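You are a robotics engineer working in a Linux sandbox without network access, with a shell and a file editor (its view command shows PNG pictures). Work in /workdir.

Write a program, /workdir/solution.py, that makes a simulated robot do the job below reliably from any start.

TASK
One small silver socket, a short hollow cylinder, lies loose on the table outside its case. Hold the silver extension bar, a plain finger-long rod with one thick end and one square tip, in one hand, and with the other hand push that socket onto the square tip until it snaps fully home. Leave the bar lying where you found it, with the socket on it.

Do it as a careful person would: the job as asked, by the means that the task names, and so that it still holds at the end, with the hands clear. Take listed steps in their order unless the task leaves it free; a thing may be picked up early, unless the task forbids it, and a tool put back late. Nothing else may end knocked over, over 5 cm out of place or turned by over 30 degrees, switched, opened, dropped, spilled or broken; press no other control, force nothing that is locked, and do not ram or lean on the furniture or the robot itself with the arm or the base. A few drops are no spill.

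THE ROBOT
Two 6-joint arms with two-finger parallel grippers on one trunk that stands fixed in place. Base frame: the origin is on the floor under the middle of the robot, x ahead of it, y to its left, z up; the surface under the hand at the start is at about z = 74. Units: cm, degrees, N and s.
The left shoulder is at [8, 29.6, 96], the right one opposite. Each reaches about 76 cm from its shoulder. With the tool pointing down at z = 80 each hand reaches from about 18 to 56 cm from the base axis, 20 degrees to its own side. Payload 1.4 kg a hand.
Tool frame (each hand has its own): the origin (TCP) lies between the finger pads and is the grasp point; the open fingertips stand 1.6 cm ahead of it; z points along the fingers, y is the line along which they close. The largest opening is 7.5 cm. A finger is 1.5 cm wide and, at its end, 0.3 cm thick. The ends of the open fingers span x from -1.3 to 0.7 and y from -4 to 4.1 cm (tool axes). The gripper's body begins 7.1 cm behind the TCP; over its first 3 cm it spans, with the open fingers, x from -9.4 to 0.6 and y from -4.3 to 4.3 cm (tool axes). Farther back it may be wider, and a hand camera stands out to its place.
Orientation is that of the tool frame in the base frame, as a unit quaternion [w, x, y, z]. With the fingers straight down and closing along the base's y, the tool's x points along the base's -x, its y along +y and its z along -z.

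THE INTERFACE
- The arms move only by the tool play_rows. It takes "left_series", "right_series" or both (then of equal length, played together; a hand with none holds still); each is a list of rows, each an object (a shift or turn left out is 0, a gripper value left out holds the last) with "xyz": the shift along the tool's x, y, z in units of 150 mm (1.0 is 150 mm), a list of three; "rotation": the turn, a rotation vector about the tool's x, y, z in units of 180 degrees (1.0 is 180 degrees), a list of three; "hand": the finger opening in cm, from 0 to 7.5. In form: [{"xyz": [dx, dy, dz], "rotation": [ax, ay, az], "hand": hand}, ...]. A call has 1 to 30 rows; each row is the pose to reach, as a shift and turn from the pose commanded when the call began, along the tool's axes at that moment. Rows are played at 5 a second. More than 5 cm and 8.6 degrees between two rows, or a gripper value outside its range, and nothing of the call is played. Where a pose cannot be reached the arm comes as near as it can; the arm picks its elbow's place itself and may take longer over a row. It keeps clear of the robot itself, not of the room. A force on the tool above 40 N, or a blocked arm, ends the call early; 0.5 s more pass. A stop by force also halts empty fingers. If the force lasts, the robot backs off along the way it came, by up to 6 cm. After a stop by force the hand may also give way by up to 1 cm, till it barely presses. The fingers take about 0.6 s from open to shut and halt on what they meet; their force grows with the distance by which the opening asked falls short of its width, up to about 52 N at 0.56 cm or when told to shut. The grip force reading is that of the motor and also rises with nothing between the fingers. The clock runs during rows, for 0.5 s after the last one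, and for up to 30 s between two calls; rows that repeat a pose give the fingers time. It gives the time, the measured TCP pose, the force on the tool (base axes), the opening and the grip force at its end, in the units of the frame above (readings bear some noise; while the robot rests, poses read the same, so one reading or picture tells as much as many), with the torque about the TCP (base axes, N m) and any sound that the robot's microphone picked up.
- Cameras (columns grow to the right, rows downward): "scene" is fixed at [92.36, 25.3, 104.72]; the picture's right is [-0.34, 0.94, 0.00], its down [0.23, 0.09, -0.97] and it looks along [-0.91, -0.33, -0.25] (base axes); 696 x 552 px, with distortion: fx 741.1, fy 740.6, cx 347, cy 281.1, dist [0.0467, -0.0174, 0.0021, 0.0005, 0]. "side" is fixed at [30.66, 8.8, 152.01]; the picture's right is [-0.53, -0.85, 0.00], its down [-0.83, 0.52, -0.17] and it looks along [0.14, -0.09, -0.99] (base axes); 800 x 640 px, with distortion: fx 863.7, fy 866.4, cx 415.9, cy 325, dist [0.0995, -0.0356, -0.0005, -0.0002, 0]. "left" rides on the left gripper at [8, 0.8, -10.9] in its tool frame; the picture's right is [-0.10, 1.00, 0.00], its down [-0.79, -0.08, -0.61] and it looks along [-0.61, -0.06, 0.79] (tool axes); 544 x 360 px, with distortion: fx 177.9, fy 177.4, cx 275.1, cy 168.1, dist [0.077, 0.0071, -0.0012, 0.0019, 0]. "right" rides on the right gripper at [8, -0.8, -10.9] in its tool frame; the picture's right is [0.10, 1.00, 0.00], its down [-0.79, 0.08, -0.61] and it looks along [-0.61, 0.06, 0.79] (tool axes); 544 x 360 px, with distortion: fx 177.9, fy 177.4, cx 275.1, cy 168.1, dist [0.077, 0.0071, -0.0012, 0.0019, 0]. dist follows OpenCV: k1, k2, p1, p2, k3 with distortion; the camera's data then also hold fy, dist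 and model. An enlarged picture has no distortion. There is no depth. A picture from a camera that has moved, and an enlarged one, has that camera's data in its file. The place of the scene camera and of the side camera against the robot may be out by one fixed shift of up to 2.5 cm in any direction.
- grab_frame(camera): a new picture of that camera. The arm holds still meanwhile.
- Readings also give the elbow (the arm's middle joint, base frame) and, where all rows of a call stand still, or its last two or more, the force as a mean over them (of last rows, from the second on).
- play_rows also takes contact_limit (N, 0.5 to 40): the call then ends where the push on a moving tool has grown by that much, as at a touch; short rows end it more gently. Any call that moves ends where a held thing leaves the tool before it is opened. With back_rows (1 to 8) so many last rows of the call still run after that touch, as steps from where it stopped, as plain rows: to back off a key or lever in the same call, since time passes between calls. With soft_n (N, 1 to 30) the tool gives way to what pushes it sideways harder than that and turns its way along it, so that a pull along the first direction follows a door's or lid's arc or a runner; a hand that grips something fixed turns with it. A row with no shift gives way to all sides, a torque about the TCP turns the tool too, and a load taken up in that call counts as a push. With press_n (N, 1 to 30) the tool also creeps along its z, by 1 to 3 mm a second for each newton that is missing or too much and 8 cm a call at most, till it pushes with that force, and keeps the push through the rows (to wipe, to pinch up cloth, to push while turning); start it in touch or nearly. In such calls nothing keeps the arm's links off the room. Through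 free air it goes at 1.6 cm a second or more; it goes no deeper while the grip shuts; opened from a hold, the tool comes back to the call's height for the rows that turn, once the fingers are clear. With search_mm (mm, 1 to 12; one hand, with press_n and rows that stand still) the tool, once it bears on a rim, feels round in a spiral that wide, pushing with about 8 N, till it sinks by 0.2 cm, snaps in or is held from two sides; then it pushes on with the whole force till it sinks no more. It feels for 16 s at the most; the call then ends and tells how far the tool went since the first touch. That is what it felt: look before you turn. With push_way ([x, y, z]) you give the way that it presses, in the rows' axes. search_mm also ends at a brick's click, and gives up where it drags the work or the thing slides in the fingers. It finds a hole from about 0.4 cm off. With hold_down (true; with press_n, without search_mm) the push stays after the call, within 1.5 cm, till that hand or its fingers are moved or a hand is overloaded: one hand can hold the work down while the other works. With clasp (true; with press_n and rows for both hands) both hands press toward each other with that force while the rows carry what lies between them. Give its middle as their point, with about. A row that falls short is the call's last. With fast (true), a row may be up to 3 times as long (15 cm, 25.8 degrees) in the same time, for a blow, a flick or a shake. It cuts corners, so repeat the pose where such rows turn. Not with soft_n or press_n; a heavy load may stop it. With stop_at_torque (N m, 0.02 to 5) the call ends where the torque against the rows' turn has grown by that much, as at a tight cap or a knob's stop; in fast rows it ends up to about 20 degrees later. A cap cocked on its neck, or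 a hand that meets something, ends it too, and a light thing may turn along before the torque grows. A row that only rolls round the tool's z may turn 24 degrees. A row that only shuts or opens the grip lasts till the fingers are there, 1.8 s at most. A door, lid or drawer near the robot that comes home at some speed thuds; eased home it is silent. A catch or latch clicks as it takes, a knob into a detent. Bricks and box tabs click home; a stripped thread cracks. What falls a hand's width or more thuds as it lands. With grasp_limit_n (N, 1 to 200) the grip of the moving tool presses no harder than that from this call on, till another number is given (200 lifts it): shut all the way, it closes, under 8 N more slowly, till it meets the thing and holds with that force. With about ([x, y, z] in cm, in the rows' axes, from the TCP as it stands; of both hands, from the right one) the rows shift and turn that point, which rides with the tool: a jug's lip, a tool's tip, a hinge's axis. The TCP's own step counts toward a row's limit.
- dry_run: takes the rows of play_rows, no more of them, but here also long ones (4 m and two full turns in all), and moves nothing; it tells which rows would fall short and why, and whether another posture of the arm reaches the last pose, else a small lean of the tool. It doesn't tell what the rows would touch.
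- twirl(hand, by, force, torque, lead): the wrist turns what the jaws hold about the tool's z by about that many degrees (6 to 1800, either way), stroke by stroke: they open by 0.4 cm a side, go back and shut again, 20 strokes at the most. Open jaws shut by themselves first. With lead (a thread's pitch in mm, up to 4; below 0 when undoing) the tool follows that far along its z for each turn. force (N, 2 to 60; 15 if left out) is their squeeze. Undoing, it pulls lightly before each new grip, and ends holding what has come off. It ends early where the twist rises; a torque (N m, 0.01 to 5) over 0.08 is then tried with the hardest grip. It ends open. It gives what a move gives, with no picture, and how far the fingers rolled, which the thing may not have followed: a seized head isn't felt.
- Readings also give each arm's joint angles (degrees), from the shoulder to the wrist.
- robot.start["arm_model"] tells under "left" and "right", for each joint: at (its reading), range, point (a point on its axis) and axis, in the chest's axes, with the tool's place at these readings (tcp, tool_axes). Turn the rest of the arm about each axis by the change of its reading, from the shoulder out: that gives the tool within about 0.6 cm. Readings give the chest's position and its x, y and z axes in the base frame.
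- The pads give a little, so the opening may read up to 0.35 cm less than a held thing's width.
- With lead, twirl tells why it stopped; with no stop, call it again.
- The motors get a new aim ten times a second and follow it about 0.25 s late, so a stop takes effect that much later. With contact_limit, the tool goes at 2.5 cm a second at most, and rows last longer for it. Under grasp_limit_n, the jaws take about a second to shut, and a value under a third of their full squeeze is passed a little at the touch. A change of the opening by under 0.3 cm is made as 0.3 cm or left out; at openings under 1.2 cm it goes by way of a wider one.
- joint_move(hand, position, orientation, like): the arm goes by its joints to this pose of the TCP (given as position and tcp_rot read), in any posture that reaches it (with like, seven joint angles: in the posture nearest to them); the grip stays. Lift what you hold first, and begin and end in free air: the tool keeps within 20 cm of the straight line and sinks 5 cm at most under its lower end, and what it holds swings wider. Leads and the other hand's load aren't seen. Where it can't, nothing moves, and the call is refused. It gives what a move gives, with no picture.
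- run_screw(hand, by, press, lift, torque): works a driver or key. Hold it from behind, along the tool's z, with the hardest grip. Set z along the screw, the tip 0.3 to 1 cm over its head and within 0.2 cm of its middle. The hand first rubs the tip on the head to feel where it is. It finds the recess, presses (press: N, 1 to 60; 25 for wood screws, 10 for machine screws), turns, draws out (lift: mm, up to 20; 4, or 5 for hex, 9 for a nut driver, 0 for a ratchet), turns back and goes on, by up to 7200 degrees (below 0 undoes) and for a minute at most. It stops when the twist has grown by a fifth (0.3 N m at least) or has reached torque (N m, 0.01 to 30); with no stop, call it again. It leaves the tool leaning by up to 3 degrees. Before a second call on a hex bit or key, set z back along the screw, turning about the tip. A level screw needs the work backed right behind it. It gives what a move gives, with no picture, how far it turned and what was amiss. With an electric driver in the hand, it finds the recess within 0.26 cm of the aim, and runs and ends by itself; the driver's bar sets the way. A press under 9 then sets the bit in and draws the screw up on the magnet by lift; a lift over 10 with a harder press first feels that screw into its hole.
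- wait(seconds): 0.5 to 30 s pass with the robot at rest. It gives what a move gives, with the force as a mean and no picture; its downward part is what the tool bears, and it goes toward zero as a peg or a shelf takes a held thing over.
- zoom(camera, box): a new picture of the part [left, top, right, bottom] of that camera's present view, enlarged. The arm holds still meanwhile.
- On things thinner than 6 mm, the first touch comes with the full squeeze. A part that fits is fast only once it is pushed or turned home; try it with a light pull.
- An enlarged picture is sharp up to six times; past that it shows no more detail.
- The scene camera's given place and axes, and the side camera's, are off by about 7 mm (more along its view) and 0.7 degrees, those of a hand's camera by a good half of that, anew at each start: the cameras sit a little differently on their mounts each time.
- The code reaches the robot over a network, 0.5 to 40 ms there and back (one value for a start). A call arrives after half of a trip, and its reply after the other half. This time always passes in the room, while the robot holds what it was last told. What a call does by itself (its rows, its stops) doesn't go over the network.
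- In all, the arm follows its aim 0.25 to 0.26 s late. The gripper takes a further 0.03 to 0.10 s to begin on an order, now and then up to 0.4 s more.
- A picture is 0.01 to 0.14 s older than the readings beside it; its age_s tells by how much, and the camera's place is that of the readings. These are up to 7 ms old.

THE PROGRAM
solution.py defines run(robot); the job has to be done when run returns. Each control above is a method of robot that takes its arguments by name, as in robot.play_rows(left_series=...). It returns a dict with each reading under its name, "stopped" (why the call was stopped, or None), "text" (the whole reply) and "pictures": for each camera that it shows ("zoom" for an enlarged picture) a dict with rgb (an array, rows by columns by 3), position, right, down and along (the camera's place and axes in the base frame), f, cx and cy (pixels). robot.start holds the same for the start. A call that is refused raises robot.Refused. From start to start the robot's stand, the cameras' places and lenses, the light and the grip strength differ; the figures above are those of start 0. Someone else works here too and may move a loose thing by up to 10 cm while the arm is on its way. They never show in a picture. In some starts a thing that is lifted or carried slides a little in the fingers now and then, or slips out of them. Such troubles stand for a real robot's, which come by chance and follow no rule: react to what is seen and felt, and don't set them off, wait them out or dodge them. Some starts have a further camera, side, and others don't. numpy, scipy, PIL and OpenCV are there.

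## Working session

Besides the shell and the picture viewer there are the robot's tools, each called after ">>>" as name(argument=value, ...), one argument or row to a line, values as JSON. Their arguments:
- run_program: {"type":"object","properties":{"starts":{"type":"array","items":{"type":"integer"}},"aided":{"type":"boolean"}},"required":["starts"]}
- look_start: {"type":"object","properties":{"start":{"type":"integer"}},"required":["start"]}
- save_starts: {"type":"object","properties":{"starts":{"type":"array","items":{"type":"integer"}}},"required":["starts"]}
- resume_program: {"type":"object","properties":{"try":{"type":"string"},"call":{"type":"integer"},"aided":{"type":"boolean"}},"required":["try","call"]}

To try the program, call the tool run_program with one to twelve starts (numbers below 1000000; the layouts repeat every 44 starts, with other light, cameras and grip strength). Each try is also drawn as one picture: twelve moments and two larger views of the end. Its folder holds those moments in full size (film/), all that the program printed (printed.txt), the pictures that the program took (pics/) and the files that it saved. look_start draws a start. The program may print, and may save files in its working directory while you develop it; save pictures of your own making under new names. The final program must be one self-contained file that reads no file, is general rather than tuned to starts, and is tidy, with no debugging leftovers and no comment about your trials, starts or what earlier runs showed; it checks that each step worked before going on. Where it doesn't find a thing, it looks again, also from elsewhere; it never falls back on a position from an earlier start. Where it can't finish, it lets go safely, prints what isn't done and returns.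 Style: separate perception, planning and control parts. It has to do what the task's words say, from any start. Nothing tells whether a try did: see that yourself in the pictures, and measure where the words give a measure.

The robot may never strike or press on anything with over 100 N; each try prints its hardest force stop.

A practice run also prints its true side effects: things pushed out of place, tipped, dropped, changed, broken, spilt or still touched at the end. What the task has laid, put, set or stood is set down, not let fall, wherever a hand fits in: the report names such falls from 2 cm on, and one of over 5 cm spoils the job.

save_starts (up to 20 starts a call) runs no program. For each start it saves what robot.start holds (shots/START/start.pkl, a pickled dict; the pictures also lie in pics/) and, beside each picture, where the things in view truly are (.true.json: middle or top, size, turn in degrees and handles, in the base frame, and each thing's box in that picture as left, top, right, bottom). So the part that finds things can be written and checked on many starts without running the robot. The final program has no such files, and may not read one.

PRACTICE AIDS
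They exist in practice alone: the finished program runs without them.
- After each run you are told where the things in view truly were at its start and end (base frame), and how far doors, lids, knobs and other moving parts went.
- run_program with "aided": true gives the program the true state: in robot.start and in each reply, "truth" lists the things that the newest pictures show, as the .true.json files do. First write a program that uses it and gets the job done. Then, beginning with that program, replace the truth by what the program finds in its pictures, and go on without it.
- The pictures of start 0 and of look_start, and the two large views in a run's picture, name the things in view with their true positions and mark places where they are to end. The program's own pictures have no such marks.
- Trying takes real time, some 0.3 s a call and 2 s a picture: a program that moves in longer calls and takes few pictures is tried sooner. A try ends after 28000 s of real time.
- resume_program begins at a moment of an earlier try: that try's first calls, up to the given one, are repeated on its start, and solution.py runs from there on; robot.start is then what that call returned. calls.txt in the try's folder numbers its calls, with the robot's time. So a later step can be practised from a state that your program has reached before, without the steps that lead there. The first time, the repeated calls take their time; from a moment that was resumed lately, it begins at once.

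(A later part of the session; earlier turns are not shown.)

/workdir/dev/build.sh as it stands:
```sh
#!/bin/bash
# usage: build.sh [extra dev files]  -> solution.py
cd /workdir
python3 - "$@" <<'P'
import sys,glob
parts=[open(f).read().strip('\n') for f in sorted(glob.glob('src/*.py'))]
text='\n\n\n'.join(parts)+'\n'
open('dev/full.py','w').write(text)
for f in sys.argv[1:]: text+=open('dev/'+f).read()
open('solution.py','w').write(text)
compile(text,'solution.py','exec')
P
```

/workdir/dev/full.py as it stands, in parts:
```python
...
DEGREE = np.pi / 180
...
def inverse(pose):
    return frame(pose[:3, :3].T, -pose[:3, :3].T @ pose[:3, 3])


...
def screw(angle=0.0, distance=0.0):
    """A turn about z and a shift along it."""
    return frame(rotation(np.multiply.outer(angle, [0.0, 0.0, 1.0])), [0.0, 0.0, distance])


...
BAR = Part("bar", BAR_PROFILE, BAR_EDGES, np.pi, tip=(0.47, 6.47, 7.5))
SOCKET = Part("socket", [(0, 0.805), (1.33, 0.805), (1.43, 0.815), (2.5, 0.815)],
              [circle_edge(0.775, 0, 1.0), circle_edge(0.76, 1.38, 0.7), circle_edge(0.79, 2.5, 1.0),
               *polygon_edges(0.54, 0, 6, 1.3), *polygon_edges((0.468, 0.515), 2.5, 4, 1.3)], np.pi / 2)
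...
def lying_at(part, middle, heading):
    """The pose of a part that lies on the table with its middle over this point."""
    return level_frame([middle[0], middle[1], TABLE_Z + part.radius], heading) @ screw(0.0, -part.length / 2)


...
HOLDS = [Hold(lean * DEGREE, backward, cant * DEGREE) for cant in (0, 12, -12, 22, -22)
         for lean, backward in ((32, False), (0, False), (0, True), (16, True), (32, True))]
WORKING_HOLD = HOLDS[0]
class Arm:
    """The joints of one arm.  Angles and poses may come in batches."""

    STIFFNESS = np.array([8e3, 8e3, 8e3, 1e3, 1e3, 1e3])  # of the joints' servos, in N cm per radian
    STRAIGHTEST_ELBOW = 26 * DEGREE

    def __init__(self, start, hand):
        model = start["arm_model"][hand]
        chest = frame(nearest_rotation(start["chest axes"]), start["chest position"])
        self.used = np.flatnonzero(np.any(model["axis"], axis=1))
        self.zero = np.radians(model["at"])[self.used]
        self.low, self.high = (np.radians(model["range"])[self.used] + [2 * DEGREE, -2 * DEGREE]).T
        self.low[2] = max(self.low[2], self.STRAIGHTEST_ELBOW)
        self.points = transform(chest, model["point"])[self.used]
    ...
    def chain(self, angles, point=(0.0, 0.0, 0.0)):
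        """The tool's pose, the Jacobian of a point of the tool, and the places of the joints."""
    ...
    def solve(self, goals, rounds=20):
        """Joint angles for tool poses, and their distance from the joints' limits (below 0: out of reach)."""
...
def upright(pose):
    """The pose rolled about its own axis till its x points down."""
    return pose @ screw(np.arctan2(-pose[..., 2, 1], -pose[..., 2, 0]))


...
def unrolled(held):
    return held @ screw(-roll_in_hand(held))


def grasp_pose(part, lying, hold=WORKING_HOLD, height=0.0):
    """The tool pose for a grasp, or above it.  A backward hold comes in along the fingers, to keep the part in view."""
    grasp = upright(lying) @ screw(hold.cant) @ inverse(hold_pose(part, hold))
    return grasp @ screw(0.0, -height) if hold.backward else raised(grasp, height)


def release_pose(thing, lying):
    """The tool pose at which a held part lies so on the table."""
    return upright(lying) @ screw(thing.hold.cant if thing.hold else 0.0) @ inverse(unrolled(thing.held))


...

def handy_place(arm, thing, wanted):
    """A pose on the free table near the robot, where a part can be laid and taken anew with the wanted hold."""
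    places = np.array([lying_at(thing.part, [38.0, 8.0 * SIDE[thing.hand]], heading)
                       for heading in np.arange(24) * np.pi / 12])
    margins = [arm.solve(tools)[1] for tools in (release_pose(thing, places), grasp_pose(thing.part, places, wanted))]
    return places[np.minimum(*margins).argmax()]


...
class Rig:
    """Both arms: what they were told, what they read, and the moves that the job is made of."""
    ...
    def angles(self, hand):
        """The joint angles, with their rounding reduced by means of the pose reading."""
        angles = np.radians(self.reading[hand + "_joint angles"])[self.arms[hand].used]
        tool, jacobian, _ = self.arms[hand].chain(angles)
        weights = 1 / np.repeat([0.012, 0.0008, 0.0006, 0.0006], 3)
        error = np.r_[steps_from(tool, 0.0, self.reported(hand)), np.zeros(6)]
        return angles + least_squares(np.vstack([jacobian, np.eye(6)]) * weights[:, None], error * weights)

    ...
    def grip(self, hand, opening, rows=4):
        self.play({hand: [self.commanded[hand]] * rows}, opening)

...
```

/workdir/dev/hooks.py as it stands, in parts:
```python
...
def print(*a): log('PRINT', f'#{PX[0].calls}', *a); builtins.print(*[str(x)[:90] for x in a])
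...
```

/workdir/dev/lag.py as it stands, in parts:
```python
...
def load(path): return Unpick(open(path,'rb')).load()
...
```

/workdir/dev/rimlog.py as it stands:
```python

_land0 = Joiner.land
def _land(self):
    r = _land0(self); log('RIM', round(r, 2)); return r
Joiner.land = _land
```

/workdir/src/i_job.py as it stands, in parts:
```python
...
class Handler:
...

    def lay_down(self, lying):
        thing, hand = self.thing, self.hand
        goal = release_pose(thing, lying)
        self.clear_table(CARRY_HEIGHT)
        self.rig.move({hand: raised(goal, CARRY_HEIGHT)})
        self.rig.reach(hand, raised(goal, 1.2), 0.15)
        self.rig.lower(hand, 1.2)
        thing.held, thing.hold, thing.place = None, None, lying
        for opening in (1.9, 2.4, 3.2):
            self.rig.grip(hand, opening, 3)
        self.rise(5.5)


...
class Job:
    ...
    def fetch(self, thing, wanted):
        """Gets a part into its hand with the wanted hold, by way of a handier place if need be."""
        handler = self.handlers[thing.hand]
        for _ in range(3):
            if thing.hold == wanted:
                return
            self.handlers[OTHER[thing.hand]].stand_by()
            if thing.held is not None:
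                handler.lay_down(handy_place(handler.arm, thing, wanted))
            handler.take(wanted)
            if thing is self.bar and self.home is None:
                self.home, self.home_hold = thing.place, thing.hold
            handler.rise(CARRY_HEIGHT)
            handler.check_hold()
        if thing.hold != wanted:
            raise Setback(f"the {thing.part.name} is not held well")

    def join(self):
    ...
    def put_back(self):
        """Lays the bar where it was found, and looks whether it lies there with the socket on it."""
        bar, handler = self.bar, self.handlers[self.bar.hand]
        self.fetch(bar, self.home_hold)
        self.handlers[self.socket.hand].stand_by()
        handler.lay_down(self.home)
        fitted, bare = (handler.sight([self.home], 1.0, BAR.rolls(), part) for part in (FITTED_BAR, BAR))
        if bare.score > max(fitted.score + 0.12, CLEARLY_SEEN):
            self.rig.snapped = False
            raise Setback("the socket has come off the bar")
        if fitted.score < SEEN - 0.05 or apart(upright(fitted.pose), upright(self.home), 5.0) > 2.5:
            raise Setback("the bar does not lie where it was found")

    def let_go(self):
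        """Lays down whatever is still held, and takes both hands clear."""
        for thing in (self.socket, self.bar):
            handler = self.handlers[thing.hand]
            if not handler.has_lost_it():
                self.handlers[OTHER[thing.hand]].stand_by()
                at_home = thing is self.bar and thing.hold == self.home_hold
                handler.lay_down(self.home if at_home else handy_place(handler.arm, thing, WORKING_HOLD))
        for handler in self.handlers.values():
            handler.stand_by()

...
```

```bash
cd /workdir && cat > /tmp/ph.py <<'P'
import pickle,glob,numpy as np
np.set_printoptions(precision=1,suppress=True,linewidth=200)
E=[];mins=[]
for f in sorted(glob.glob('/workdir/runs/0[2-4]*/trace.pkl')):
    try: T=pickle.load(open(f,'rb'))
    except Exception: continue
    if not T or not isinstance(T[0],tuple): continue
    e=[]
    for c,r in T:
        for h in ('left','right'):
            q=r[h+'_joint angles']; E.append((q[3],np.linalg.norm(r[h+'_wrist_force']),r[h+'_position'][2],'force' in (r['stopped'] or '') and h in r['stopped'][:40]))
            if h=='left': e.append(q[3])
    mins.append((round(min(e)),f.split('/')[3]))
E=np.array(E,float)
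for lo in (20,28,32,36,40,44,48,55,65,80):
    m=(E[:,0]>=lo)&(E[:,0]<lo+(4 if 28<=lo<48 else 8))&(E[:,2]>77)
    if m.any(): print(lo,m.sum(),np.percentile(E[m,1],[50,90,100]),int(E[m,3].sum()))
print([m for m in sorted(mins) if m[0]<48])
src=open('/workdir/dev/full.py').read(); exec(src)
st=pickle.load(open(sorted(glob.glob('/workdir/shots/*/start.pkl'))[0],'rb')); a=Arm(st,'left')
for el in (22,26,30,33,36,40,45,50,60,80):
    J=a.chain(np.radians([29,72,el,60,60,-56]))[1]; Fm=np.linalg.inv(J.T)[:3]
    tau=Rig.FRICTION*Arm.STIFFNESS
    import itertools
    print(el, max(np.linalg.norm(Fm@(tau*s)) for s in itertools.product((1,-1),repeat=6)).round(1), end='; ')
P
python3 /tmp/ph.py
```

```text
20 34 [ 5.5 12.  13.2] 0
28 33 [ 8.2 14.2 27.6] 5
32 57 [ 7.5 13.7 16.5] 1
36 68 [ 6.2 12.7 14.5] 0
40 138 [ 4.6 11.4 17.7] 0
44 244 [ 6.  10.9 14.5] 0
48 659 [ 4.4  9.5 16.7] 0
55 806 [ 4.   8.2 14.5] 0
65 1672 [ 2.8  6.7 15.3] 0
80 644 [ 3.1  5.8 10.7] 0
[(22, '028_start14'), (22, '029_start18'), (24, '028_start18'), (24, '032_start38'), (24, '038_start2'), (26, '038_start42'), (26, '042_start114'), (27, '032_start40'), (28, '032_start42'), (28, '038_start38'), (29, '032_start41'), (29, '038_start40'), (30, '032_start43'), (30, '033_start36'), (30, '036_start38'), (30, '038_start43'), (32, '031_start26'), (34, '020_start2'), (35, '031_start33'), (37, '033_start46'), (37, '038_start110'), (38, '028_start22'), (38, '042_start119'), (39, '028_start15'), (40, '035_start110'), (41, '032_start39'), (41, '036_start110'), (43, '033_start5'), (45, '028_start17'), (45, '029_start13'), (46, '031_start30'), (47, '029_start17'), (47, '031_start13'), (47, '031_start27'), (47, '031_start31'), (47, '038_start105')]
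22 54.3; 26 36.6; 30 27.7; 33 23.4; 36 20.4; 40 17.3; 45 14.7; 50 12.8; 60 10.3; 80 7.7; 
```

```bash
cd /workdir && cp -r src src_bak042 && python3 - <<'P'
p='src/g_plan.py'; s=open(p).read()
old=s[s.index('def release_pose('):s.index('def handy_place(')]
new='''def release_pose(thing, lying, cant=0.0):
    """The tool pose at which a held part lies so on the table."""
    return upright(lying) @ screw(cant) @ inverse(unrolled(thing.held))


def serves(hold, wanted):
    """Whether a hold does for the wanted one; a little more or less cant hardly changes the grip."""
    return bool(hold) and hold[:2] == wanted[:2] and abs(hold.cant - wanted.cant) < 15 * DEGREE


def reaching_hold(arm, part, lying, wanted):
    """The best hold that the arm reaches, if any: one that serves, with the elbow well bent."""
    (angles, low), (_, high) = (arm.solve(np.array([grasp_pose(part, lying, hold, height) for hold in HOLDS]))
                                for height in (0.0, 7.0))
    costs = np.array([0.01 * rank + (not serves(hold, wanted)) for rank, hold in enumerate(HOLDS)])
    costs += np.maximum(0.0, Arm.EASY_ELBOW - angles[:, 2]) / (12 * DEGREE)
    return next((HOLDS[rank] for rank in np.argsort(costs) if low[rank] > 4.0 and high[rank] > 0.0), None)


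'''
s=s.replace(old,new)
s=s.replace('''    STRAIGHTEST_ELBOW = 26 * DEGREE
''','''    STRAIGHTEST_ELBOW, EASY_ELBOW = 26 * DEGREE, 48 * DEGREE  # a straight arm reads its friction as a large force
''')
open(p,'w').write(s)
p='src/i_job.py'; s=open(p).read()
s=s.replace('''    def lay_down(self, lying):
        thing, hand = self.thing, self.hand
        goal = release_pose(thing, lying)''','''    def lay_down(self, lying, cant=0.0):
        thing, hand = self.thing, self.hand
        goal = release_pose(thing, lying, cant)''')
s=s.replace("            if thing.hold == wanted:\n","            if serves(thing.hold, wanted):\n")
s=s.replace("        if thing.hold != wanted:\n","        if not serves(thing.hold, wanted):\n")
s=s.replace("        handler.lay_down(self.home)\n","        handler.lay_down(self.home, self.home_hold.cant)\n")
s=s.replace('''                at_home = thing is self.bar and thing.hold == self.home_hold
                handler.lay_down(self.home if at_home else handy_place(handler.arm, thing, WORKING_HOLD))
''','''                if thing is self.bar and serves(thing.hold, self.home_hold):
                    handler.lay_down(self.home, self.home_hold.cant)
                else:
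                    handler.lay_down(handy_place(handler.arm, thing, WORKING_HOLD))
''')
open(p,'w').write(s)
P
dev/build.sh; cat > /tmp/cov.py <<'P'
import pickle,glob,numpy as np
exec(open('/workdir/dev/full.py').read())
st=pickle.load(open(sorted(glob.glob('/workdir/shots/*/start.pkl'))[0],'rb'))
for hand,part,h0,xs,ys in (('left',BAR,-90,range(46,62,2),(8,4,0,-4,-8,-12)),('right',SOCKET,90,range(42,60,2),(8,4,0,-5,-10))):
    a=Arm(st,hand); print(hand, list(xs))
    for y in ys:
        row=[]
        for x in xs:
            ly=lying_at(part,[x,y],h0*DEGREE); h=reaching_hold(a,part,ly,WORKING_HOLD)
            row.append('   -  ' if h is None else f'{HOLDS.index(h):2d}/{np.degrees(a.solve(grasp_pose(part,ly,h))[0][2]):3.0f}')
        print(f'{y:4d}',' '.join(row))
P
python3 /tmp/cov.py; grep -h "take #" -A30 runs/038_start2/log.txt | grep -m2 truth | cut -c1-150
```

```text
left [46, 48, 50, 52, 54, 56, 58, 60]
   8  0/ 96  0/ 89  0/ 82  0/ 73  0/ 64  0/ 52  5/ 69  5/ 59
   4  0/ 92  0/ 85  0/ 78  0/ 69  0/ 59  5/ 74  5/ 65  5/ 54
   0  0/ 87  0/ 80  0/ 72  0/ 63  0/ 52  5/ 68  5/ 58  5/ 45
  -4  0/ 80  0/ 73  0/ 64  0/ 54  5/ 68  5/ 59  5/ 47 15/ 59
  -8  0/ 72  0/ 63  0/ 53  5/ 67  5/ 58  5/ 47 15/ 58 15/ 47
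 -12  0/ 60  0/ 50  5/ 64  5/ 55  5/ 43 15/ 55 15/ 43    -  
right [42, 44, 46, 48, 50, 52, 54, 56, 58]
   8  0/ 80  0/ 73  0/ 65  0/ 56 10/ 68 10/ 60 10/ 49 20/ 60 20/ 49
   4  0/ 89  0/ 82  0/ 75  0/ 67  0/ 58 10/ 71 10/ 62 10/ 52 20/ 62
   0  0/ 96  0/ 90  0/ 83  0/ 76  0/ 67  0/ 58 10/ 72 10/ 63 10/ 52
  -5  0/103  0/ 97  0/ 91  0/ 84  0/ 76  0/ 67  0/ 57 10/ 72 10/ 62
 -10  0/108  0/102  0/ 96  0/ 89  0/ 81  0/ 73  0/ 63  0/ 52 10/ 69
  truth #3 t=5.5 [('ext', [53.0, -3.8, 74.7], 0.0, 92), ('10 ', [49.7, -10.0, 74.8], -90.0, 90)]
  truth #4 t=5.5 [('ext', [53.0, -3.8, 74.7], 0.0, 92), ('10 ', [49.7, -10.0, 74.8], -90.0, 90)]
```

```bash
cd /workdir && cat > dev/cant.py <<'P'

_rh = reaching_hold
def reaching_hold(arm, part, lying, wanted):
    h = _rh(arm, part, lying, wanted)
    return (HOLDS[5] if part is not SOCKET else HOLDS[10]) if h == HOLDS[0] and lying[0, 3] > 42 else h
P
dev/build.sh hooks.py rimlog.py cant.py
```

```text
(no output)
```

>>> run_program(
  starts=[114,122,105,110,13,38,2,30],
  aided=true,
)

```text
start 114: the program ran to its end; ended at 191 s after 131 calls; force stops 0; side effects: none; picture: runs/043_start114/film.png
truly, at the start (base frame, cm): extension bar middle [53.0, -3.8, 74.7], turned 0.0 degrees; 10 mm socket middle [49.7, -10.0, 74.8], turned -90.0 degrees; 2.1 mm hex key middle [59.8, -24.6, 74.4], turned -170.0 degrees; 2.2 mm hex key middle [61.6, -22.0, 75.7], turned -74.0 degrees; 3 mm hex key middle [61.7, -20.9, 75.7], turned -74.0 degrees; 2.5 mm hex key middle [61.7, -21.5, 75.7], turned -74.0 degrees; 2 mm hex key middle [61.7, -22.2, 75.7], turned -74.0 degrees; 1.5 mm hex key middle [61.8, -22.6, 75.7], turned -74.0 degrees; 1.3 mm hex key middle [61.8, -22.9, 75.7], turned -74.0 degrees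; 4 mm hex key middle [60.8, -24.0, 74.2], turned 8.0 degrees; hex key holder middle [63.0, -20.3, 74.9], turned -74.0 degrees; 4.5 mm hex key middle [62.7, -21.6, 75.2], turned -74.0 degrees; 5 mm hex key middle [62.8, -20.9, 75.2], turned -74.0 degrees; 6 mm hex key middle [62.8, -20.0, 75.2], turned -74.0 degrees; 3.5 mm hex key middle [62.8, -22.8, 75.2], turned -74.0 degrees; wall switch middle [53.7, -42.1, 75.6], turned -98.0 degrees
truly, at the end (base frame, cm): extension bar middle [53.8, -4.0, 74.8], turned -1.0 degrees; wall switch middle [53.7, -42.1, 75.6], turned -98.0 degrees; 2.1 mm hex key middle [59.8, -24.6, 74.4], turned -170.0 degrees; red test probe middle [54.1, -43.8, 77.3], turned 155.0 degrees; 10 mm socket middle [53.7, -7.9, 74.8], turned -1.0 degrees; multimeter dial middle [63.6, 26.0, 77.9], turned to -60.0 degrees (shut -60.0, open 60.0); 4 mm hex key middle [60.8, -24.0, 74.2], turned 8.0 degrees; 1.3 mm hex key middle [61.8, -22.9, 75.7], turned -74.0 degrees; 2 mm hex key middle [61.7, -22.2, 75.7], turned -74.0 degrees; 1.5 mm hex key middle [61.8, -22.6, 75.7], turned -74.0 degrees; 2.2 mm hex key middle [61.6, -22.0, 75.7], turned -74.0 degrees; red test lead middle [57.0, -43.7, 76.5]; 2.5 mm hex key middle [61.7, -21.5, 75.7], turned -74.0 degrees; 3 mm hex key middle [61.7, -20.9, 75.7], turned -74.0 degrees; black test lead middle [56.4, -43.3, 74.7]; hex key holder middle [63.0, -20.3, 74.9], turned -74.0 degrees
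truly, parts that move: socket case lid turns from 0 (shut) to 165 (open) degrees: -0 at the start, -0 to -0 on the way, -0 at the end; wall switch toggle turns from -26 (shut) to 26 (open) degrees: -26 at the start, -26 to -26 on the way, -26 at the end; multimeter dial turns from -60 (shut) to 60 (open) degrees: -60 at the start, -60 to -60 on the way, -60 at the end
The socket is on the bar, and the bar lies where it was found.

start 122: the program ran to its end; ended at 207 s after 140 calls; force stops 0; side effects: none; picture: runs/043_start122/film.png
truly, at the start (base frame, cm): extension bar middle [53.0, -3.8, 74.7], turned 0.0 degrees; 10 mm socket middle [49.7, -10.0, 74.8], turned -90.0 degrees; 4 mm hex key middle [60.8, -24.0, 74.2], turned 8.0 degrees; hex key holder middle [63.0, -20.3, 74.9], turned -74.0 degrees; 5 mm hex key middle [62.8, -20.9, 75.2], turned -74.0 degrees; 6 mm hex key middle [62.8, -20.0, 75.2], turned -74.0 degrees; wall switch middle [53.7, -42.1, 75.6], turned -98.0 degrees; red test probe middle [54.1, -43.8, 77.3], turned 155.0 degrees
truly, at the end (base frame, cm): extension bar middle [53.4, -4.1, 74.8], turned -1.0 degrees; wall switch middle [53.7, -42.1, 75.6], turned -98.0 degrees; 2.1 mm hex key middle [59.8, -24.6, 74.4], turned -170.0 degrees; red test probe middle [54.1, -43.8, 77.3], turned 155.0 degrees; 10 mm socket middle [53.4, -8.0, 74.8], turned 0.0 degrees; 4 mm hex key middle [60.8, -24.0, 74.2], turned 8.0 degrees; 2 mm hex key middle [61.7, -22.2, 75.7], turned -74.0 degrees; 2.2 mm hex key middle [61.6, -22.0, 75.7], turned -74.0 degrees; 2.5 mm hex key middle [61.7, -21.5, 75.7], turned -74.0 degrees; red test lead middle [57.0, -43.7, 76.5]; 3 mm hex key middle [61.7, -20.9, 75.7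], turned -74.0 degrees; multimeter dial middle [63.6, 26.0, 77.9], turned to -60.0 degrees (shut -60.0, open 60.0); black test lead middle [56.4, -43.3, 74.7]; hex key holder middle [63.0, -20.3, 74.9], turned -74.0 degrees; 3.5 mm hex key middle [62.8, -22.8, 75.2], turned -74.0 degrees; 4.5 mm hex key middle [62.7, -21.6, 75.2], turned -74.0 degrees
truly, parts that move: socket case lid turns from 0 (shut) to 165 (open) degrees: -0 at the start, -0 to -0 on the way, -0 at the end; wall switch toggle turns from -26 (shut) to 26 (open) degrees: -26 at the start, -26 to -26 on the way, -26 at the end; multimeter dial turns from -60 (shut) to 60 (open) degrees: -60 at the start, -60 to -60 on the way, -60 at the end
The socket is on the bar, and the bar lies where it was found.

start 105: the program ran to its end; ended at 181 s after 127 calls; force stops 0; side effects: none; picture: runs/043_start105/film.png
truly, at the start (base frame, cm): extension bar middle [53.0, 6.3, 74.7], turned 0.0 degrees; 10 mm socket middle [49.7, 0.0, 74.8], turned -90.0 degrees; 2.2 mm hex key middle [61.7, -11.9, 75.7], turned -74.0 degrees; 2.5 mm hex key middle [61.7, -11.5, 75.7], turned -74.0 degrees; 3 mm hex key middle [61.7, -10.9, 75.7], turned -74.0 degrees; 4 mm hex key middle [60.8, -14.0, 74.2], turned 8.0 degrees; wall switch middle [53.7, -32.1, 75.6], turned -98.0 degrees; hex key holder middle [63.0, -10.3, 74.9], turned -74.0 degrees; 4.5 mm hex key middle [62.7, -11.6, 75.2], turned -74.0 degrees; 3.5 mm hex key middle [62.8, -12.8, 75.2], turned -74.0 degrees; 5 mm hex key middle [62.8, -10.9, 75.2], turned -74.0 degrees; 6 mm hex key middle [62.8, -10.0, 75.2], turned -74.0 degrees; red test probe middle [54.1, -33.7, 77.3], turned 155.0 degrees; red test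 lead middle [57.0, -33.6, 76.5]; black test lead middle [56.4, -33.3, 74.7]; spare lead with a bare end middle [60.6, -31.9, 76.7]
truly, at the end (base frame, cm): extension bar middle [53.7, 5.7, 74.8], turned 0.0 degrees; wall switch toggle middle [52.3, -31.4, 75.6], turned to -26.0 degrees (shut -26.0, open 26.0); red test probe middle [54.1, -33.7, 77.3], turned 155.0 degrees; wall switch middle [53.7, -32.1, 75.6], turned -98.0 degrees; red test lead middle [57.0, -33.6, 76.5]; black test lead middle [56.4, -33.3, 74.7]; red lead plug middle [55.6, -37.2, 74.4], turned 146.0 degrees; spare lead with a bare end middle [60.6, -31.9, 76.7]; black lead plug middle [62.0, -31.1, 74.4], turned 80.0 degrees; multimeter dial middle [63.6, 36.0, 77.9], turned to -60.0 degrees (shut -60.0, open 60.0); 4 mm hex key middle [60.8, -14.0, 74.2], turned 8.0 degrees; black test probe middle [64.6, -30.2, 74.7], turned 71.0 degrees; 10 mm socket middle [53.7, 1.8, 74.8], turned 0.0 degrees; 2.2 mm hex key middle [61.7, -11.9, 75.7], turned -74.0 degrees; 2.5 mm hex key middle [61.7, -11.5, 75.7], turned -74.0 degrees; 3 mm hex key middle [61.7, -10.9, 75.7], turned -74.0 degrees
truly, parts that move: wall switch toggle turns from -26 (shut) to 26 (open) degrees: -26 at the start, -26 to -26 on the way, -26 at the end; multimeter dial turns from -60 (shut) to 60 (open) degrees: -60 at the start, -60 to -60 on the way, -60 at the end; socket case lid turns from 0 (shut) to 165 (open) degrees: -0 at the start, -0 to -0 on the way, -0 at the end; socket case catch turns from 0 (shut) to 25 (open) degrees: -0 at the start, -0 to -0 on the way, -0 at the end
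The socket is on the bar, and the bar lies where it was found.

start 110: the program ran to its end; ended at 211 s after 149 calls; force stops 0; side effects: none; picture: runs/043_start110/film.png
truly, at the start (base frame, cm): extension bar middle [53.0, -3.8, 74.7], turned 0.0 degrees; 10 mm socket middle [49.7, -10.0, 74.8], turned -90.0 degrees; 2.1 mm hex key middle [59.8, -24.6, 74.4], turned -170.0 degrees; 2.2 mm hex key middle [61.6, -22.0, 75.7], turned -74.0 degrees; 2 mm hex key middle [61.7, -22.2, 75.7], turned -74.0 degrees; 2.5 mm hex key middle [61.7, -21.5, 75.7], turned -74.0 degrees; 3 mm hex key middle [61.7, -20.9, 75.7], turned -74.0 degrees; 1.5 mm hex key middle [61.8, -22.6, 75.7], turned -74.0 degrees; 1.3 mm hex key middle [61.8, -22.9, 75.7], turned -74.0 degrees; 4 mm hex key middle [60.8, -24.0, 74.2], turned 8.0 degrees; hex key holder middle [63.0, -20.3, 74.9], turned -74.0 degrees; 4.5 mm hex key middle [62.7, -21.6, 75.2], turned -74.0 degrees; 3.5 mm hex key middle [62.8, -22.8, 75.2], turned -74.0 degrees; 5 mm hex key middle [62.8, -20.9, 75.2], turned -74.0 degrees; 6 mm hex key middle [62.8, -20.0, 75.2], turned -74.0 degrees; wall switch middle [53.7, -42.1, 75.6], turned -98.0 degrees
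truly, at the end (base frame, cm): extension bar middle [53.6, -3.4, 74.8], turned 0.0 degrees; wall switch toggle middle [52.3, -41.4, 75.6], turned to -26.0 degrees (shut -26.0, open 26.0); wall switch middle [53.7, -42.1, 75.6], turned -98.0 degrees; 2.1 mm hex key middle [59.8, -24.6, 74.4], turned -170.0 degrees; red test probe middle [54.1, -43.8, 77.3], turned 155.0 degrees; 10 mm socket middle [53.6, -7.3, 74.8], turned 76.0 degrees; 4 mm hex key middle [60.8, -24.0, 74.2], turned 8.0 degrees; multimeter dial middle [63.6, 26.0, 77.9], turned to -60.0 degrees (shut -60.0, open 60.0); 1.3 mm hex key middle [61.8, -22.9, 75.7], turned -74.0 degrees; red test lead middle [57.0, -43.7, 76.5]; 1.5 mm hex key middle [61.8, -22.6, 75.7], turned -74.0 degrees; 2 mm hex key middle [61.7, -22.2, 75.7], turned -74.0 degrees; 2.2 mm hex key middle [61.6, -22.0, 75.7], turned -74.0 degrees; black test lead middle [56.4, -43.3, 74.7]; 2.5 mm hex key middle [61.7, -21.5, 75.7], turned -74.0 degrees; 3 mm hex key middle [61.7, -20.9, 75.7], turned -74.0 degrees
truly, parts that move: wall switch toggle turns from -26 (shut) to 26 (open) degrees: -26 at the start, -26 to -26 on the way, -26 at the end; multimeter dial turns from -60 (shut) to 60 (open) degrees: -60 at the start, -60 to -60 on the way, -60 at the end; socket case lid turns from 0 (shut) to 165 (open) degrees: -0 at the start, -0 to -0 on the way, -0 at the end
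The socket is on the bar, and the bar lies where it was found.

start 13: the program ran to its end; ended at 191 s after 135 calls; force stops 0; side effects: none; picture: runs/043_start13/film.png
truly, at the start (base frame, cm): extension bar middle [53.0, 6.3, 74.7], turned 0.0 degrees; 10 mm socket middle [49.7, 0.0, 74.8], turned -90.0 degrees; 2.1 mm hex key middle [59.8, -14.6, 74.4], turned -170.0 degrees; 2.2 mm hex key middle [61.7, -11.9, 75.7], turned -74.0 degrees; 2 mm hex key middle [61.7, -12.2, 75.7], turned -74.0 degrees; 2.5 mm hex key middle [61.7, -11.5, 75.7], turned -74.0 degrees; 3 mm hex key middle [61.7, -10.9, 75.7], turned -74.0 degrees; 1.5 mm hex key middle [61.8, -12.6, 75.7], turned -74.0 degrees; 4 mm hex key middle [60.8, -14.0, 74.2], turned 8.0 degrees; hex key holder middle [63.0, -10.3, 74.9], turned -74.0 degrees; 4.5 mm hex key middle [62.7, -11.6, 75.2], turned -74.0 degrees; 3.5 mm hex key middle [62.8, -12.8, 75.2], turned -74.0 degrees; 5 mm hex key middle [62.8, -10.9, 75.2], turned -74.0 degrees; 6 mm hex key middle [62.8, -10.0, 75.2], turned -74.0 degrees; red test lead middle [57.0, -33.6, 76.5]; black test lead middle [56.4, -33.3, 74.7]
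truly, at the end (base frame, cm): extension bar middle [53.7, 6.2, 74.8], turned 1.0 degrees; wall switch toggle middle [52.3, -31.4, 75.6], turned to -26.0 degrees (shut -26.0, open 26.0); red test probe middle [54.1, -33.7, 77.3], turned 155.0 degrees; wall switch middle [53.7, -32.1, 75.6], turned -98.0 degrees; red test lead middle [57.0, -33.6, 76.5]; black test lead middle [56.4, -33.3, 74.7]; red lead plug middle [55.6, -37.2, 74.4], turned 146.0 degrees; spare lead with a bare end middle [60.6, -31.9, 76.7]; 2.1 mm hex key middle [59.8, -14.6, 74.4], turned -170.0 degrees; black lead plug middle [62.0, -31.1, 74.4], turned 80.0 degrees; multimeter dial middle [63.6, 36.0, 77.9], turned to -60.0 degrees (shut -60.0, open 60.0); 4 mm hex key middle [60.8, -14.0, 74.2], turned 8.0 degrees; 10 mm socket middle [53.7, 2.3, 74.8], turned 1.0 degrees; black test probe middle [64.6, -30.2, 74.7], turned 71.0 degrees; 1.5 mm hex key middle [61.8, -12.6, 75.7], turned -74.0 degrees; 2 mm hex key middle [61.7, -12.2, 75.7], turned -74.0 degrees
truly, parts that move: wall switch toggle turns from -26 (shut) to 26 (open) degrees: -26 at the start, -26 to -26 on the way, -26 at the end; multimeter dial turns from -60 (shut) to 60 (open) degrees: -60 at the start, -60 to -60 on the way, -60 at the end; socket case lid turns from 0 (shut) to 165 (open) degrees: -0 at the start, -0 to -0 on the way, -0 at the end
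The socket is on the bar, and the bar lies where it was found.

start 38: the program ran to its end; ended at 204 s after 148 calls; force stops 0; side effects: none; picture: runs/043_start38/film.png
truly, at the start (base frame, cm): extension bar middle [53.0, -3.8, 74.7], turned 0.0 degrees; 10 mm socket middle [49.7, -10.0, 74.8], turned -90.0 degrees; 3 mm hex key middle [61.7, -20.9, 75.7], turned -74.0 degrees; 4 mm hex key middle [60.8, -24.0, 74.2], turned 8.0 degrees; wall switch middle [53.7, -42.1, 75.6], turned -98.0 degrees; hex key holder middle [63.0, -20.3, 74.9], turned -74.0 degrees; red test probe middle [54.1, -43.8, 77.3], turned 155.0 degrees; 5 mm hex key middle [62.8, -20.9, 75.2], turned -74.0 degrees; 6 mm hex key middle [62.8, -20.0, 75.2], turned -74.0 degrees; red test lead middle [57.0, -43.7, 76.5]; black test lead middle [56.4, -43.3, 74.7]; spare lead with a bare end middle [60.6, -41.9, 76.7]; multimeter dial middle [63.6, 26.0, 77.9], turned to -60.0 degrees (shut -60.0, open 60.0); red lead plug middle [55.6, -47.2, 74.4], turned 146.0 degrees; black lead plug middle [61.9, -41.1, 74.4], turned 80.0 degrees; black test probe middle [64.6, -40.2, 74.7], turned 71.0 degrees
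truly, at the end (base frame, cm): extension bar middle [53.7, -4.3, 74.8], turned 1.0 degrees; wall switch toggle middle [52.3, -41.4, 75.6], turned to -26.0 degrees (shut -26.0, open 26.0); wall switch middle [53.7, -42.1, 75.6], turned -98.0 degrees; 2.1 mm hex key middle [59.8, -24.6, 74.4], turned -170.0 degrees; red test probe middle [54.1, -43.8, 77.3], turned 155.0 degrees; 10 mm socket middle [53.8, -8.2, 74.8], turned -178.0 degrees; 4 mm hex key middle [60.8, -24.0, 74.2], turned 8.0 degrees; multimeter dial middle [63.6, 26.0, 77.9], turned to -60.0 degrees (shut -60.0, open 60.0); 2.2 mm hex key middle [61.6, -22.0, 75.7], turned -74.0 degrees; 2.5 mm hex key middle [61.7, -21.5, 75.7], turned -74.0 degrees; red test lead middle [57.0, -43.7, 76.5]; 3 mm hex key middle [61.7, -20.9, 75.7], turned -74.0 degrees; black test lead middle [56.4, -43.3, 74.7]; hex key holder middle [63.0, -20.3, 74.9], turned -74.0 degrees; 3.5 mm hex key middle [62.8, -22.8, 75.2], turned -74.0 degrees; 4.5 mm hex key middle [62.7, -21.6, 75.2], turned -74.0 degrees
truly, parts that move: multimeter dial turns from -60 (shut) to 60 (open) degrees: -60 at the start, -60 to -60 on the way, -60 at the end; socket case lid turns from 0 (shut) to 165 (open) degrees: -0 at the start, -0 to -0 on the way, -0 at the end; wall switch toggle turns from -26 (shut) to 26 (open) degrees: -26 at the start, -26 to -26 on the way, -26 at the end
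The socket is on the bar, and the bar lies where it was found.

start 2: the program ran to its end; ended at 210 s after 147 calls; force stops 0; side effects: none; picture: runs/043_start2/film.png
truly, at the start (base frame, cm): extension bar middle [53.0, -3.8, 74.7], turned 0.0 degrees; 10 mm socket middle [49.7, -10.0, 74.8], turned -90.0 degrees; 2.1 mm hex key middle [59.8, -24.6, 74.4], turned -170.0 degrees; 3 mm hex key middle [61.7, -20.9, 75.7], turned -74.0 degrees; 2.5 mm hex key middle [61.7, -21.5, 75.7], turned -74.0 degrees; 2.2 mm hex key middle [61.6, -22.0, 75.7], turned -74.0 degrees; 2 mm hex key middle [61.7, -22.2, 75.7], turned -74.0 degrees; 1.5 mm hex key middle [61.8, -22.6, 75.7], turned -74.0 degrees; 1.3 mm hex key middle [61.8, -22.9, 75.7], turned -74.0 degrees; 4 mm hex key middle [60.8, -24.0, 74.2], turned 8.0 degrees; hex key holder middle [63.0, -20.3, 74.9], turned -74.0 degrees; 4.5 mm hex key middle [62.7, -21.6, 75.2], turned -74.0 degrees; 5 mm hex key middle [62.8, -20.9, 75.2], turned -74.0 degrees; 6 mm hex key middle [62.8, -20.0, 75.2], turned -74.0 degrees; 3.5 mm hex key middle [62.8, -22.8, 75.2], turned -74.0 degrees; wall switch middle [53.7, -42.1, 75.6], turned -98.0 degrees
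truly, at the end (base frame, cm): extension bar middle [53.5, -3.6, 74.8], turned 0.0 degrees; wall switch middle [53.7, -42.1, 75.6], turned -98.0 degrees; 2.1 mm hex key middle [59.8, -24.6, 74.4], turned -170.0 degrees; red test probe middle [54.1, -43.8, 77.3], turned 155.0 degrees; 10 mm socket middle [53.6, -7.5, 74.8], turned 2.0 degrees; 4 mm hex key middle [60.8, -24.0, 74.2], turned 8.0 degrees; 1.3 mm hex key middle [61.8, -22.9, 75.7], turned -74.0 degrees; 2 mm hex key middle [61.7, -22.2, 75.7], turned -74.0 degrees; 1.5 mm hex key middle [61.8, -22.6, 75.7], turned -74.0 degrees; 2.2 mm hex key middle [61.6, -22.0, 75.7], turned -74.0 degrees; 2.5 mm hex key middle [61.7, -21.5, 75.7], turned -74.0 degrees; multimeter dial middle [63.6, 26.0, 77.9], turned to -60.0 degrees (shut -60.0, open 60.0); red test lead middle [57.0, -43.7, 76.5]; 3 mm hex key middle [61.7, -20.9, 75.7], turned -74.0 degrees; black test lead middle [56.4, -43.3, 74.7]; hex key holder middle [63.0, -20.3, 74.9], turned -74.0 degrees
truly, parts that move: multimeter dial turns from -60 (shut) to 60 (open) degrees: -60 at the start, -60 to -60 on the way, -60 at the end; wall switch toggle turns from -26 (shut) to 26 (open) degrees: -26 at the start, -26 to -26 on the way, -26 at the end; socket case lid turns from 0 (shut) to 165 (open) degrees: -0 at the start, -0 to -0 on the way, -0 at the end
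The socket is on the bar, and the bar lies where it was found.

start 30: the program ran to its end; ended at 219 s after 161 calls; force stops 0; side effects: none; picture: runs/043_start30/film.png
truly, at the start (base frame, cm): extension bar middle [53.0, -3.8, 74.7], turned 0.0 degrees; 10 mm socket middle [49.7, -10.0, 74.8], turned -90.0 degrees; 3 mm hex key middle [61.7, -20.9, 75.7], turned -74.0 degrees; 4 mm hex key middle [60.8, -24.0, 74.2], turned 8.0 degrees; hex key holder middle [63.0, -20.3, 74.9], turned -74.0 degrees; wall switch middle [53.7, -42.1, 75.6], turned -98.0 degrees; 4.5 mm hex key middle [62.7, -21.6, 75.2], turned -74.0 degrees; 5 mm hex key middle [62.8, -20.9, 75.2], turned -74.0 degrees; 6 mm hex key middle [62.8, -20.0, 75.2], turned -74.0 degrees; red test probe middle [54.1, -43.8, 77.3], turned 155.0 degrees; red test lead middle [57.0, -43.7, 76.5]; black test lead middle [56.4, -43.3, 74.7]; spare lead with a bare end middle [60.6, -41.9, 76.7]; red lead plug middle [55.6, -47.2, 74.4], turned 146.0 degrees; multimeter dial middle [63.6, 26.0, 77.9], turned to -60.0 degrees (shut -60.0, open 60.0); black test probe middle [64.6, -40.2, 74.7], turned 71.0 degrees
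truly, at the end (base frame, cm): extension bar middle [53.6, -3.7, 74.8], turned -4.0 degrees; wall switch middle [53.7, -42.1, 75.6], turned -98.0 degrees; 2.1 mm hex key middle [59.8, -24.6, 74.4], turned -170.0 degrees; red test probe middle [54.1, -43.8, 77.3], turned 155.0 degrees; 10 mm socket middle [53.3, -7.6, 74.8], turned -2.0 degrees; multimeter dial middle [63.6, 26.0, 77.9], turned to -60.0 degrees (shut -60.0, open 60.0); 4 mm hex key middle [60.8, -24.0, 74.2], turned 8.0 degrees; 1.3 mm hex key middle [61.8, -22.9, 75.7], turned -74.0 degrees; 2 mm hex key middle [61.7, -22.2, 75.7], turned -74.0 degrees; 1.5 mm hex key middle [61.8, -22.6, 75.7], turned -74.0 degrees; 2.2 mm hex key middle [61.6, -22.0, 75.7], turned -74.0 degrees; red test lead middle [57.0, -43.7, 76.5]; 2.5 mm hex key middle [61.7, -21.5, 75.7], turned -74.0 degrees; 3 mm hex key middle [61.7, -20.9, 75.7], turned -74.0 degrees; black test lead middle [56.4, -43.3, 74.7]; hex key holder middle [63.0, -20.3, 74.9], turned -74.0 degrees
truly, parts that move: multimeter dial turns from -60 (shut) to 60 (open) degrees: -60 at the start, -60 to -60 on the way, -60 at the end; socket case lid turns from 0 (shut) to 165 (open) degrees: -0 at the start, -0 to -0 on the way, -0 at the end; wall switch toggle turns from -26 (shut) to 26 (open) degrees: -26 at the start, -26 to -26 on the way, -26 at the end
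The socket is on the bar, and the bar lies where it was found.
```

```bash
cd /workdir && for d in runs/043_*; do echo "== ${d:9} snap$(grep -c 'heard: snap' $d/log.txt) eng$(grep -c '^engage' $d/log.txt) push$(sed -n '/^press_home/,$p' $d/log.txt | grep -c 'press #') take$(grep -c '^take #' $d/log.txt) $(grep truth $d/log.txt | tail -1 | cut -c20-200)"; grep "  held" $d/log.txt; done
```

```text
== start105 snap1 eng1 push4 take2 5 [('ext', [53.7, 5.7, 74.8], 0.0, 91), ('10 ', [53.7, 1.8, 74.8], 0.0, 90)]
  held left [ 0.25 -0.03  0.25] [-0.  -0.  -1.3] roll 150 5
  held right [0.34 0.01 0.23] [-0.   0.5  0.3] roll 19 10
  held left [ 0.27 -0.01  0.2 ] [ 0.   0.5 -0.3] roll 149 5
== start110 snap1 eng1 push4 take2 2 [('ext', [53.6, -3.4, 74.8], 0.0, 91), ('10 ', [53.6, -7.3, 74.8], 76.0, 90)]
  held left [ 0.35 -0.04  0.23] [ 0.   0.7 -1. ] roll 147 5
  held right [0.41 0.01 0.12] [-0.   0.9  0.6] roll 131 10
  held left [ 0.38 -0.04  0.14] [ 0.   5.  -0.8] roll 149 5
== start114 snap1 eng1 push4 take2 7 [('ext', [53.8, -4.0, 74.8], -1.0, 90), ('10 ', [53.7, -7.9, 74.8], -1.0, 90)]
  held left [ 0.17 -0.    0.41] [ 0.  -0.4  0.9] roll 153 5
  held right [0.15 0.01 0.28] [-0.   0.7  1. ] roll 13 10
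  held left [ 0.15 -0.02  0.42] [-0.  -0.1 -0.7] roll 152 5
== start122 snap1 eng1 push4 take2 2 [('ext', [53.4, -4.1, 74.8], -1.0, 90), ('10 ', [53.4, -8.0, 74.8], 0.0, 90)]
  held left [0.21 0.01 0.34] [ 0.  -0.   0.9] roll 153 5
  held right [0.24 0.   0.23] [ 0.   1.  -0.3] roll 132 10
  held left [ 0.24 -0.    0.27] [ 0.   0.7 -0.4] roll 152 5
== start13 snap1 eng1 push4 take2 0 [('ext', [53.7, 6.2, 74.8], 1.0, 91), ('10 ', [53.7, 2.3, 74.8], 1.0, 90)]
  held left [ 0.2  -0.02  0.34] [ 0.   0.1 -0.4] roll 151 5
  held right [0.26 0.02 0.26] [-0.   0.8  0.3] roll 72 10
  held left [ 0.25 -0.02  0.25] [ 0.   0.7 -0.5] roll 150 5
== start2 snap1 eng1 push4 take2 6 [('ext', [53.5, -3.6, 74.8], 0.0, 90), ('10 ', [53.6, -7.5, 74.8], 2.0, 90)]
  held left [0.3  0.01 0.39] [-0.   0.4  0.7] roll 148 5
  held right [ 0.35 -0.    0.25] [ 0.   0.6 -0.2] roll 73 10
  held left [ 0.27 -0.01  0.41] [-0.   1.1  0.1] roll 147 5
== start30 snap1 eng1 push4 take2 2 [('ext', [53.6, -3.7, 74.8], -4.0, 90), ('10 ', [53.3, -7.6, 74.8], -2.0, 89)]
  held left [ 0.42 -0.03  0.44] [ 0.   0.5 -1.1] roll 146 5
  held right [0.33 0.01 0.16] [-0.   1.4  0.4] roll 72 10
  held left [0.38 0.   0.45] [ 0.   3.6 -0.5] roll 148 5
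== start38 snap1 eng1 push4 take2 0 [('ext', [53.7, -4.3, 74.8], 1.0, 90), ('10 ', [53.8, -8.2, 74.8], -178.0, 90)]
  held left [0.25 0.02 0.25] [-0.   0.3  1.2] roll 153 5
  held right [0.32 0.01 0.2 ] [-0.   0.7  1.1] roll 149 10
  held left [0.24 0.01 0.24] [-0.   1.3  0.6] roll 151 5
```

```bash
cd /workdir && cat dev/faults.py | head -50; cat dev/mkfaults.py
```

```text
# ---- fault injection (development only): the fault is chosen by the start's right-hand position
import os
FAULTS = FAULT_LIST
def pick_fault():
    os.makedirs('/tmp/faultclaims', exist_ok=True)
    key = tuple(PX[0].start['right_position']) + tuple(PX[0].start['left_position'])
    return FAULTS[key] if key in FAULTS else None
def drop(rig, hand):
    rig.grip(hand, 3.0, 3); rig.grip(hand, 0.0, 4); log('FAULT drop', hand); raise Setback('injected drop')
def once(cls, name, before=None, after=None):
    f = getattr(cls, name); state = [True]
    def g(self, *a, **k):
        if before and state[0]: state[0] = False; before(self)
        r = f(self, *a, **k)
        if after and state[0]: state[0] = False; after(self)
        return r
    setattr(cls, name, g)
def displace(job, thing, xy, heading):
    h = job.handlers[thing.hand]; job.handlers[OTHER[thing.hand]].stand_by()
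    h.take(WORKING_HOLD); h.rise(3.0); h.check_hold()
    goal = lying_at(thing.part, xy, heading * DEGREE)
    hold = reaching_hold(h.arm, thing.part, goal, WORKING_HOLD); log('FAULT displace', xy, heading, hold and HOLDS.index(hold))
    if hold != thing.hold:
        h.lay_down(handy_place(h.arm, thing, hold)); h.take(hold); h.rise(3.0); h.check_hold()
    h.lay_down(goal); thing.place = None; h.stand_by(); log('FAULT displaced')
_work = Job.work
def work(self):
    if not hasattr(self, 'faulted'):
        self.faulted = True; fault = pick_fault(); builtins.print('fault', fault)
        if fault == 'socket at meet': once(Joiner, 'line_up', before=lambda s: drop(s.rig, 'right'))
        if fault == 'bar at engage': once(Joiner, 'engage', after=lambda s: drop(s.rig, 'left'))
        if fault == 'socket at engage': once(Joiner, 'engage', after=lambda s: drop(s.rig, 'right'))
        if fault == 'bar after snap': once(Joiner, 'press_home', after=lambda s: drop(s.rig, 'left'))
        if fault == 'bar on way home': once(Job, 'put_back', before=lambda s: drop(s.rig, 'left'))
        if fault == 'bar at line up': once(Joiner, 'engage', before=lambda s: drop(s.rig, 'left'))
        if isinstance(fault, tuple): displace(self, getattr(self, fault[0]), fault[1], fault[2])
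    _work(self)
Job.work = work
import sys,pickle
F=eval(sys.argv[1]); out={}
for s,f in F.items():
    d=pickle.load(open(f'/workdir/shots/{s}/start.pkl','rb')); out[tuple(d['right_position'])+tuple(d['left_position'])]=f
assert len(out)==len(F)
open('/workdir/dev/faults_now.py','w').write(open('/workdir/dev/faults.py').read().replace('FAULT_LIST',repr(out)))
```

```bash
cd /workdir && sed -i 's/if hold != thing.hold:/if not serves(thing.hold, hold):/; s/h.lay_down(goal); thing.place/h.lay_down(goal, hold.cant); thing.place/' dev/faults.py && python3 dev/mkfaults.py "{44:('bar',(44,8),90), 45:('bar',(46,12),170), 6:('bar',(58,-5),-90), 8:('socket',(54,-3),180), 36:'bar at engage', 38:'bar on way home', 42:'bar after snap', 41:'socket at engage'}" && dev/build.sh hooks.py rimlog.py faults_now.py
```

```text
(no output)
```

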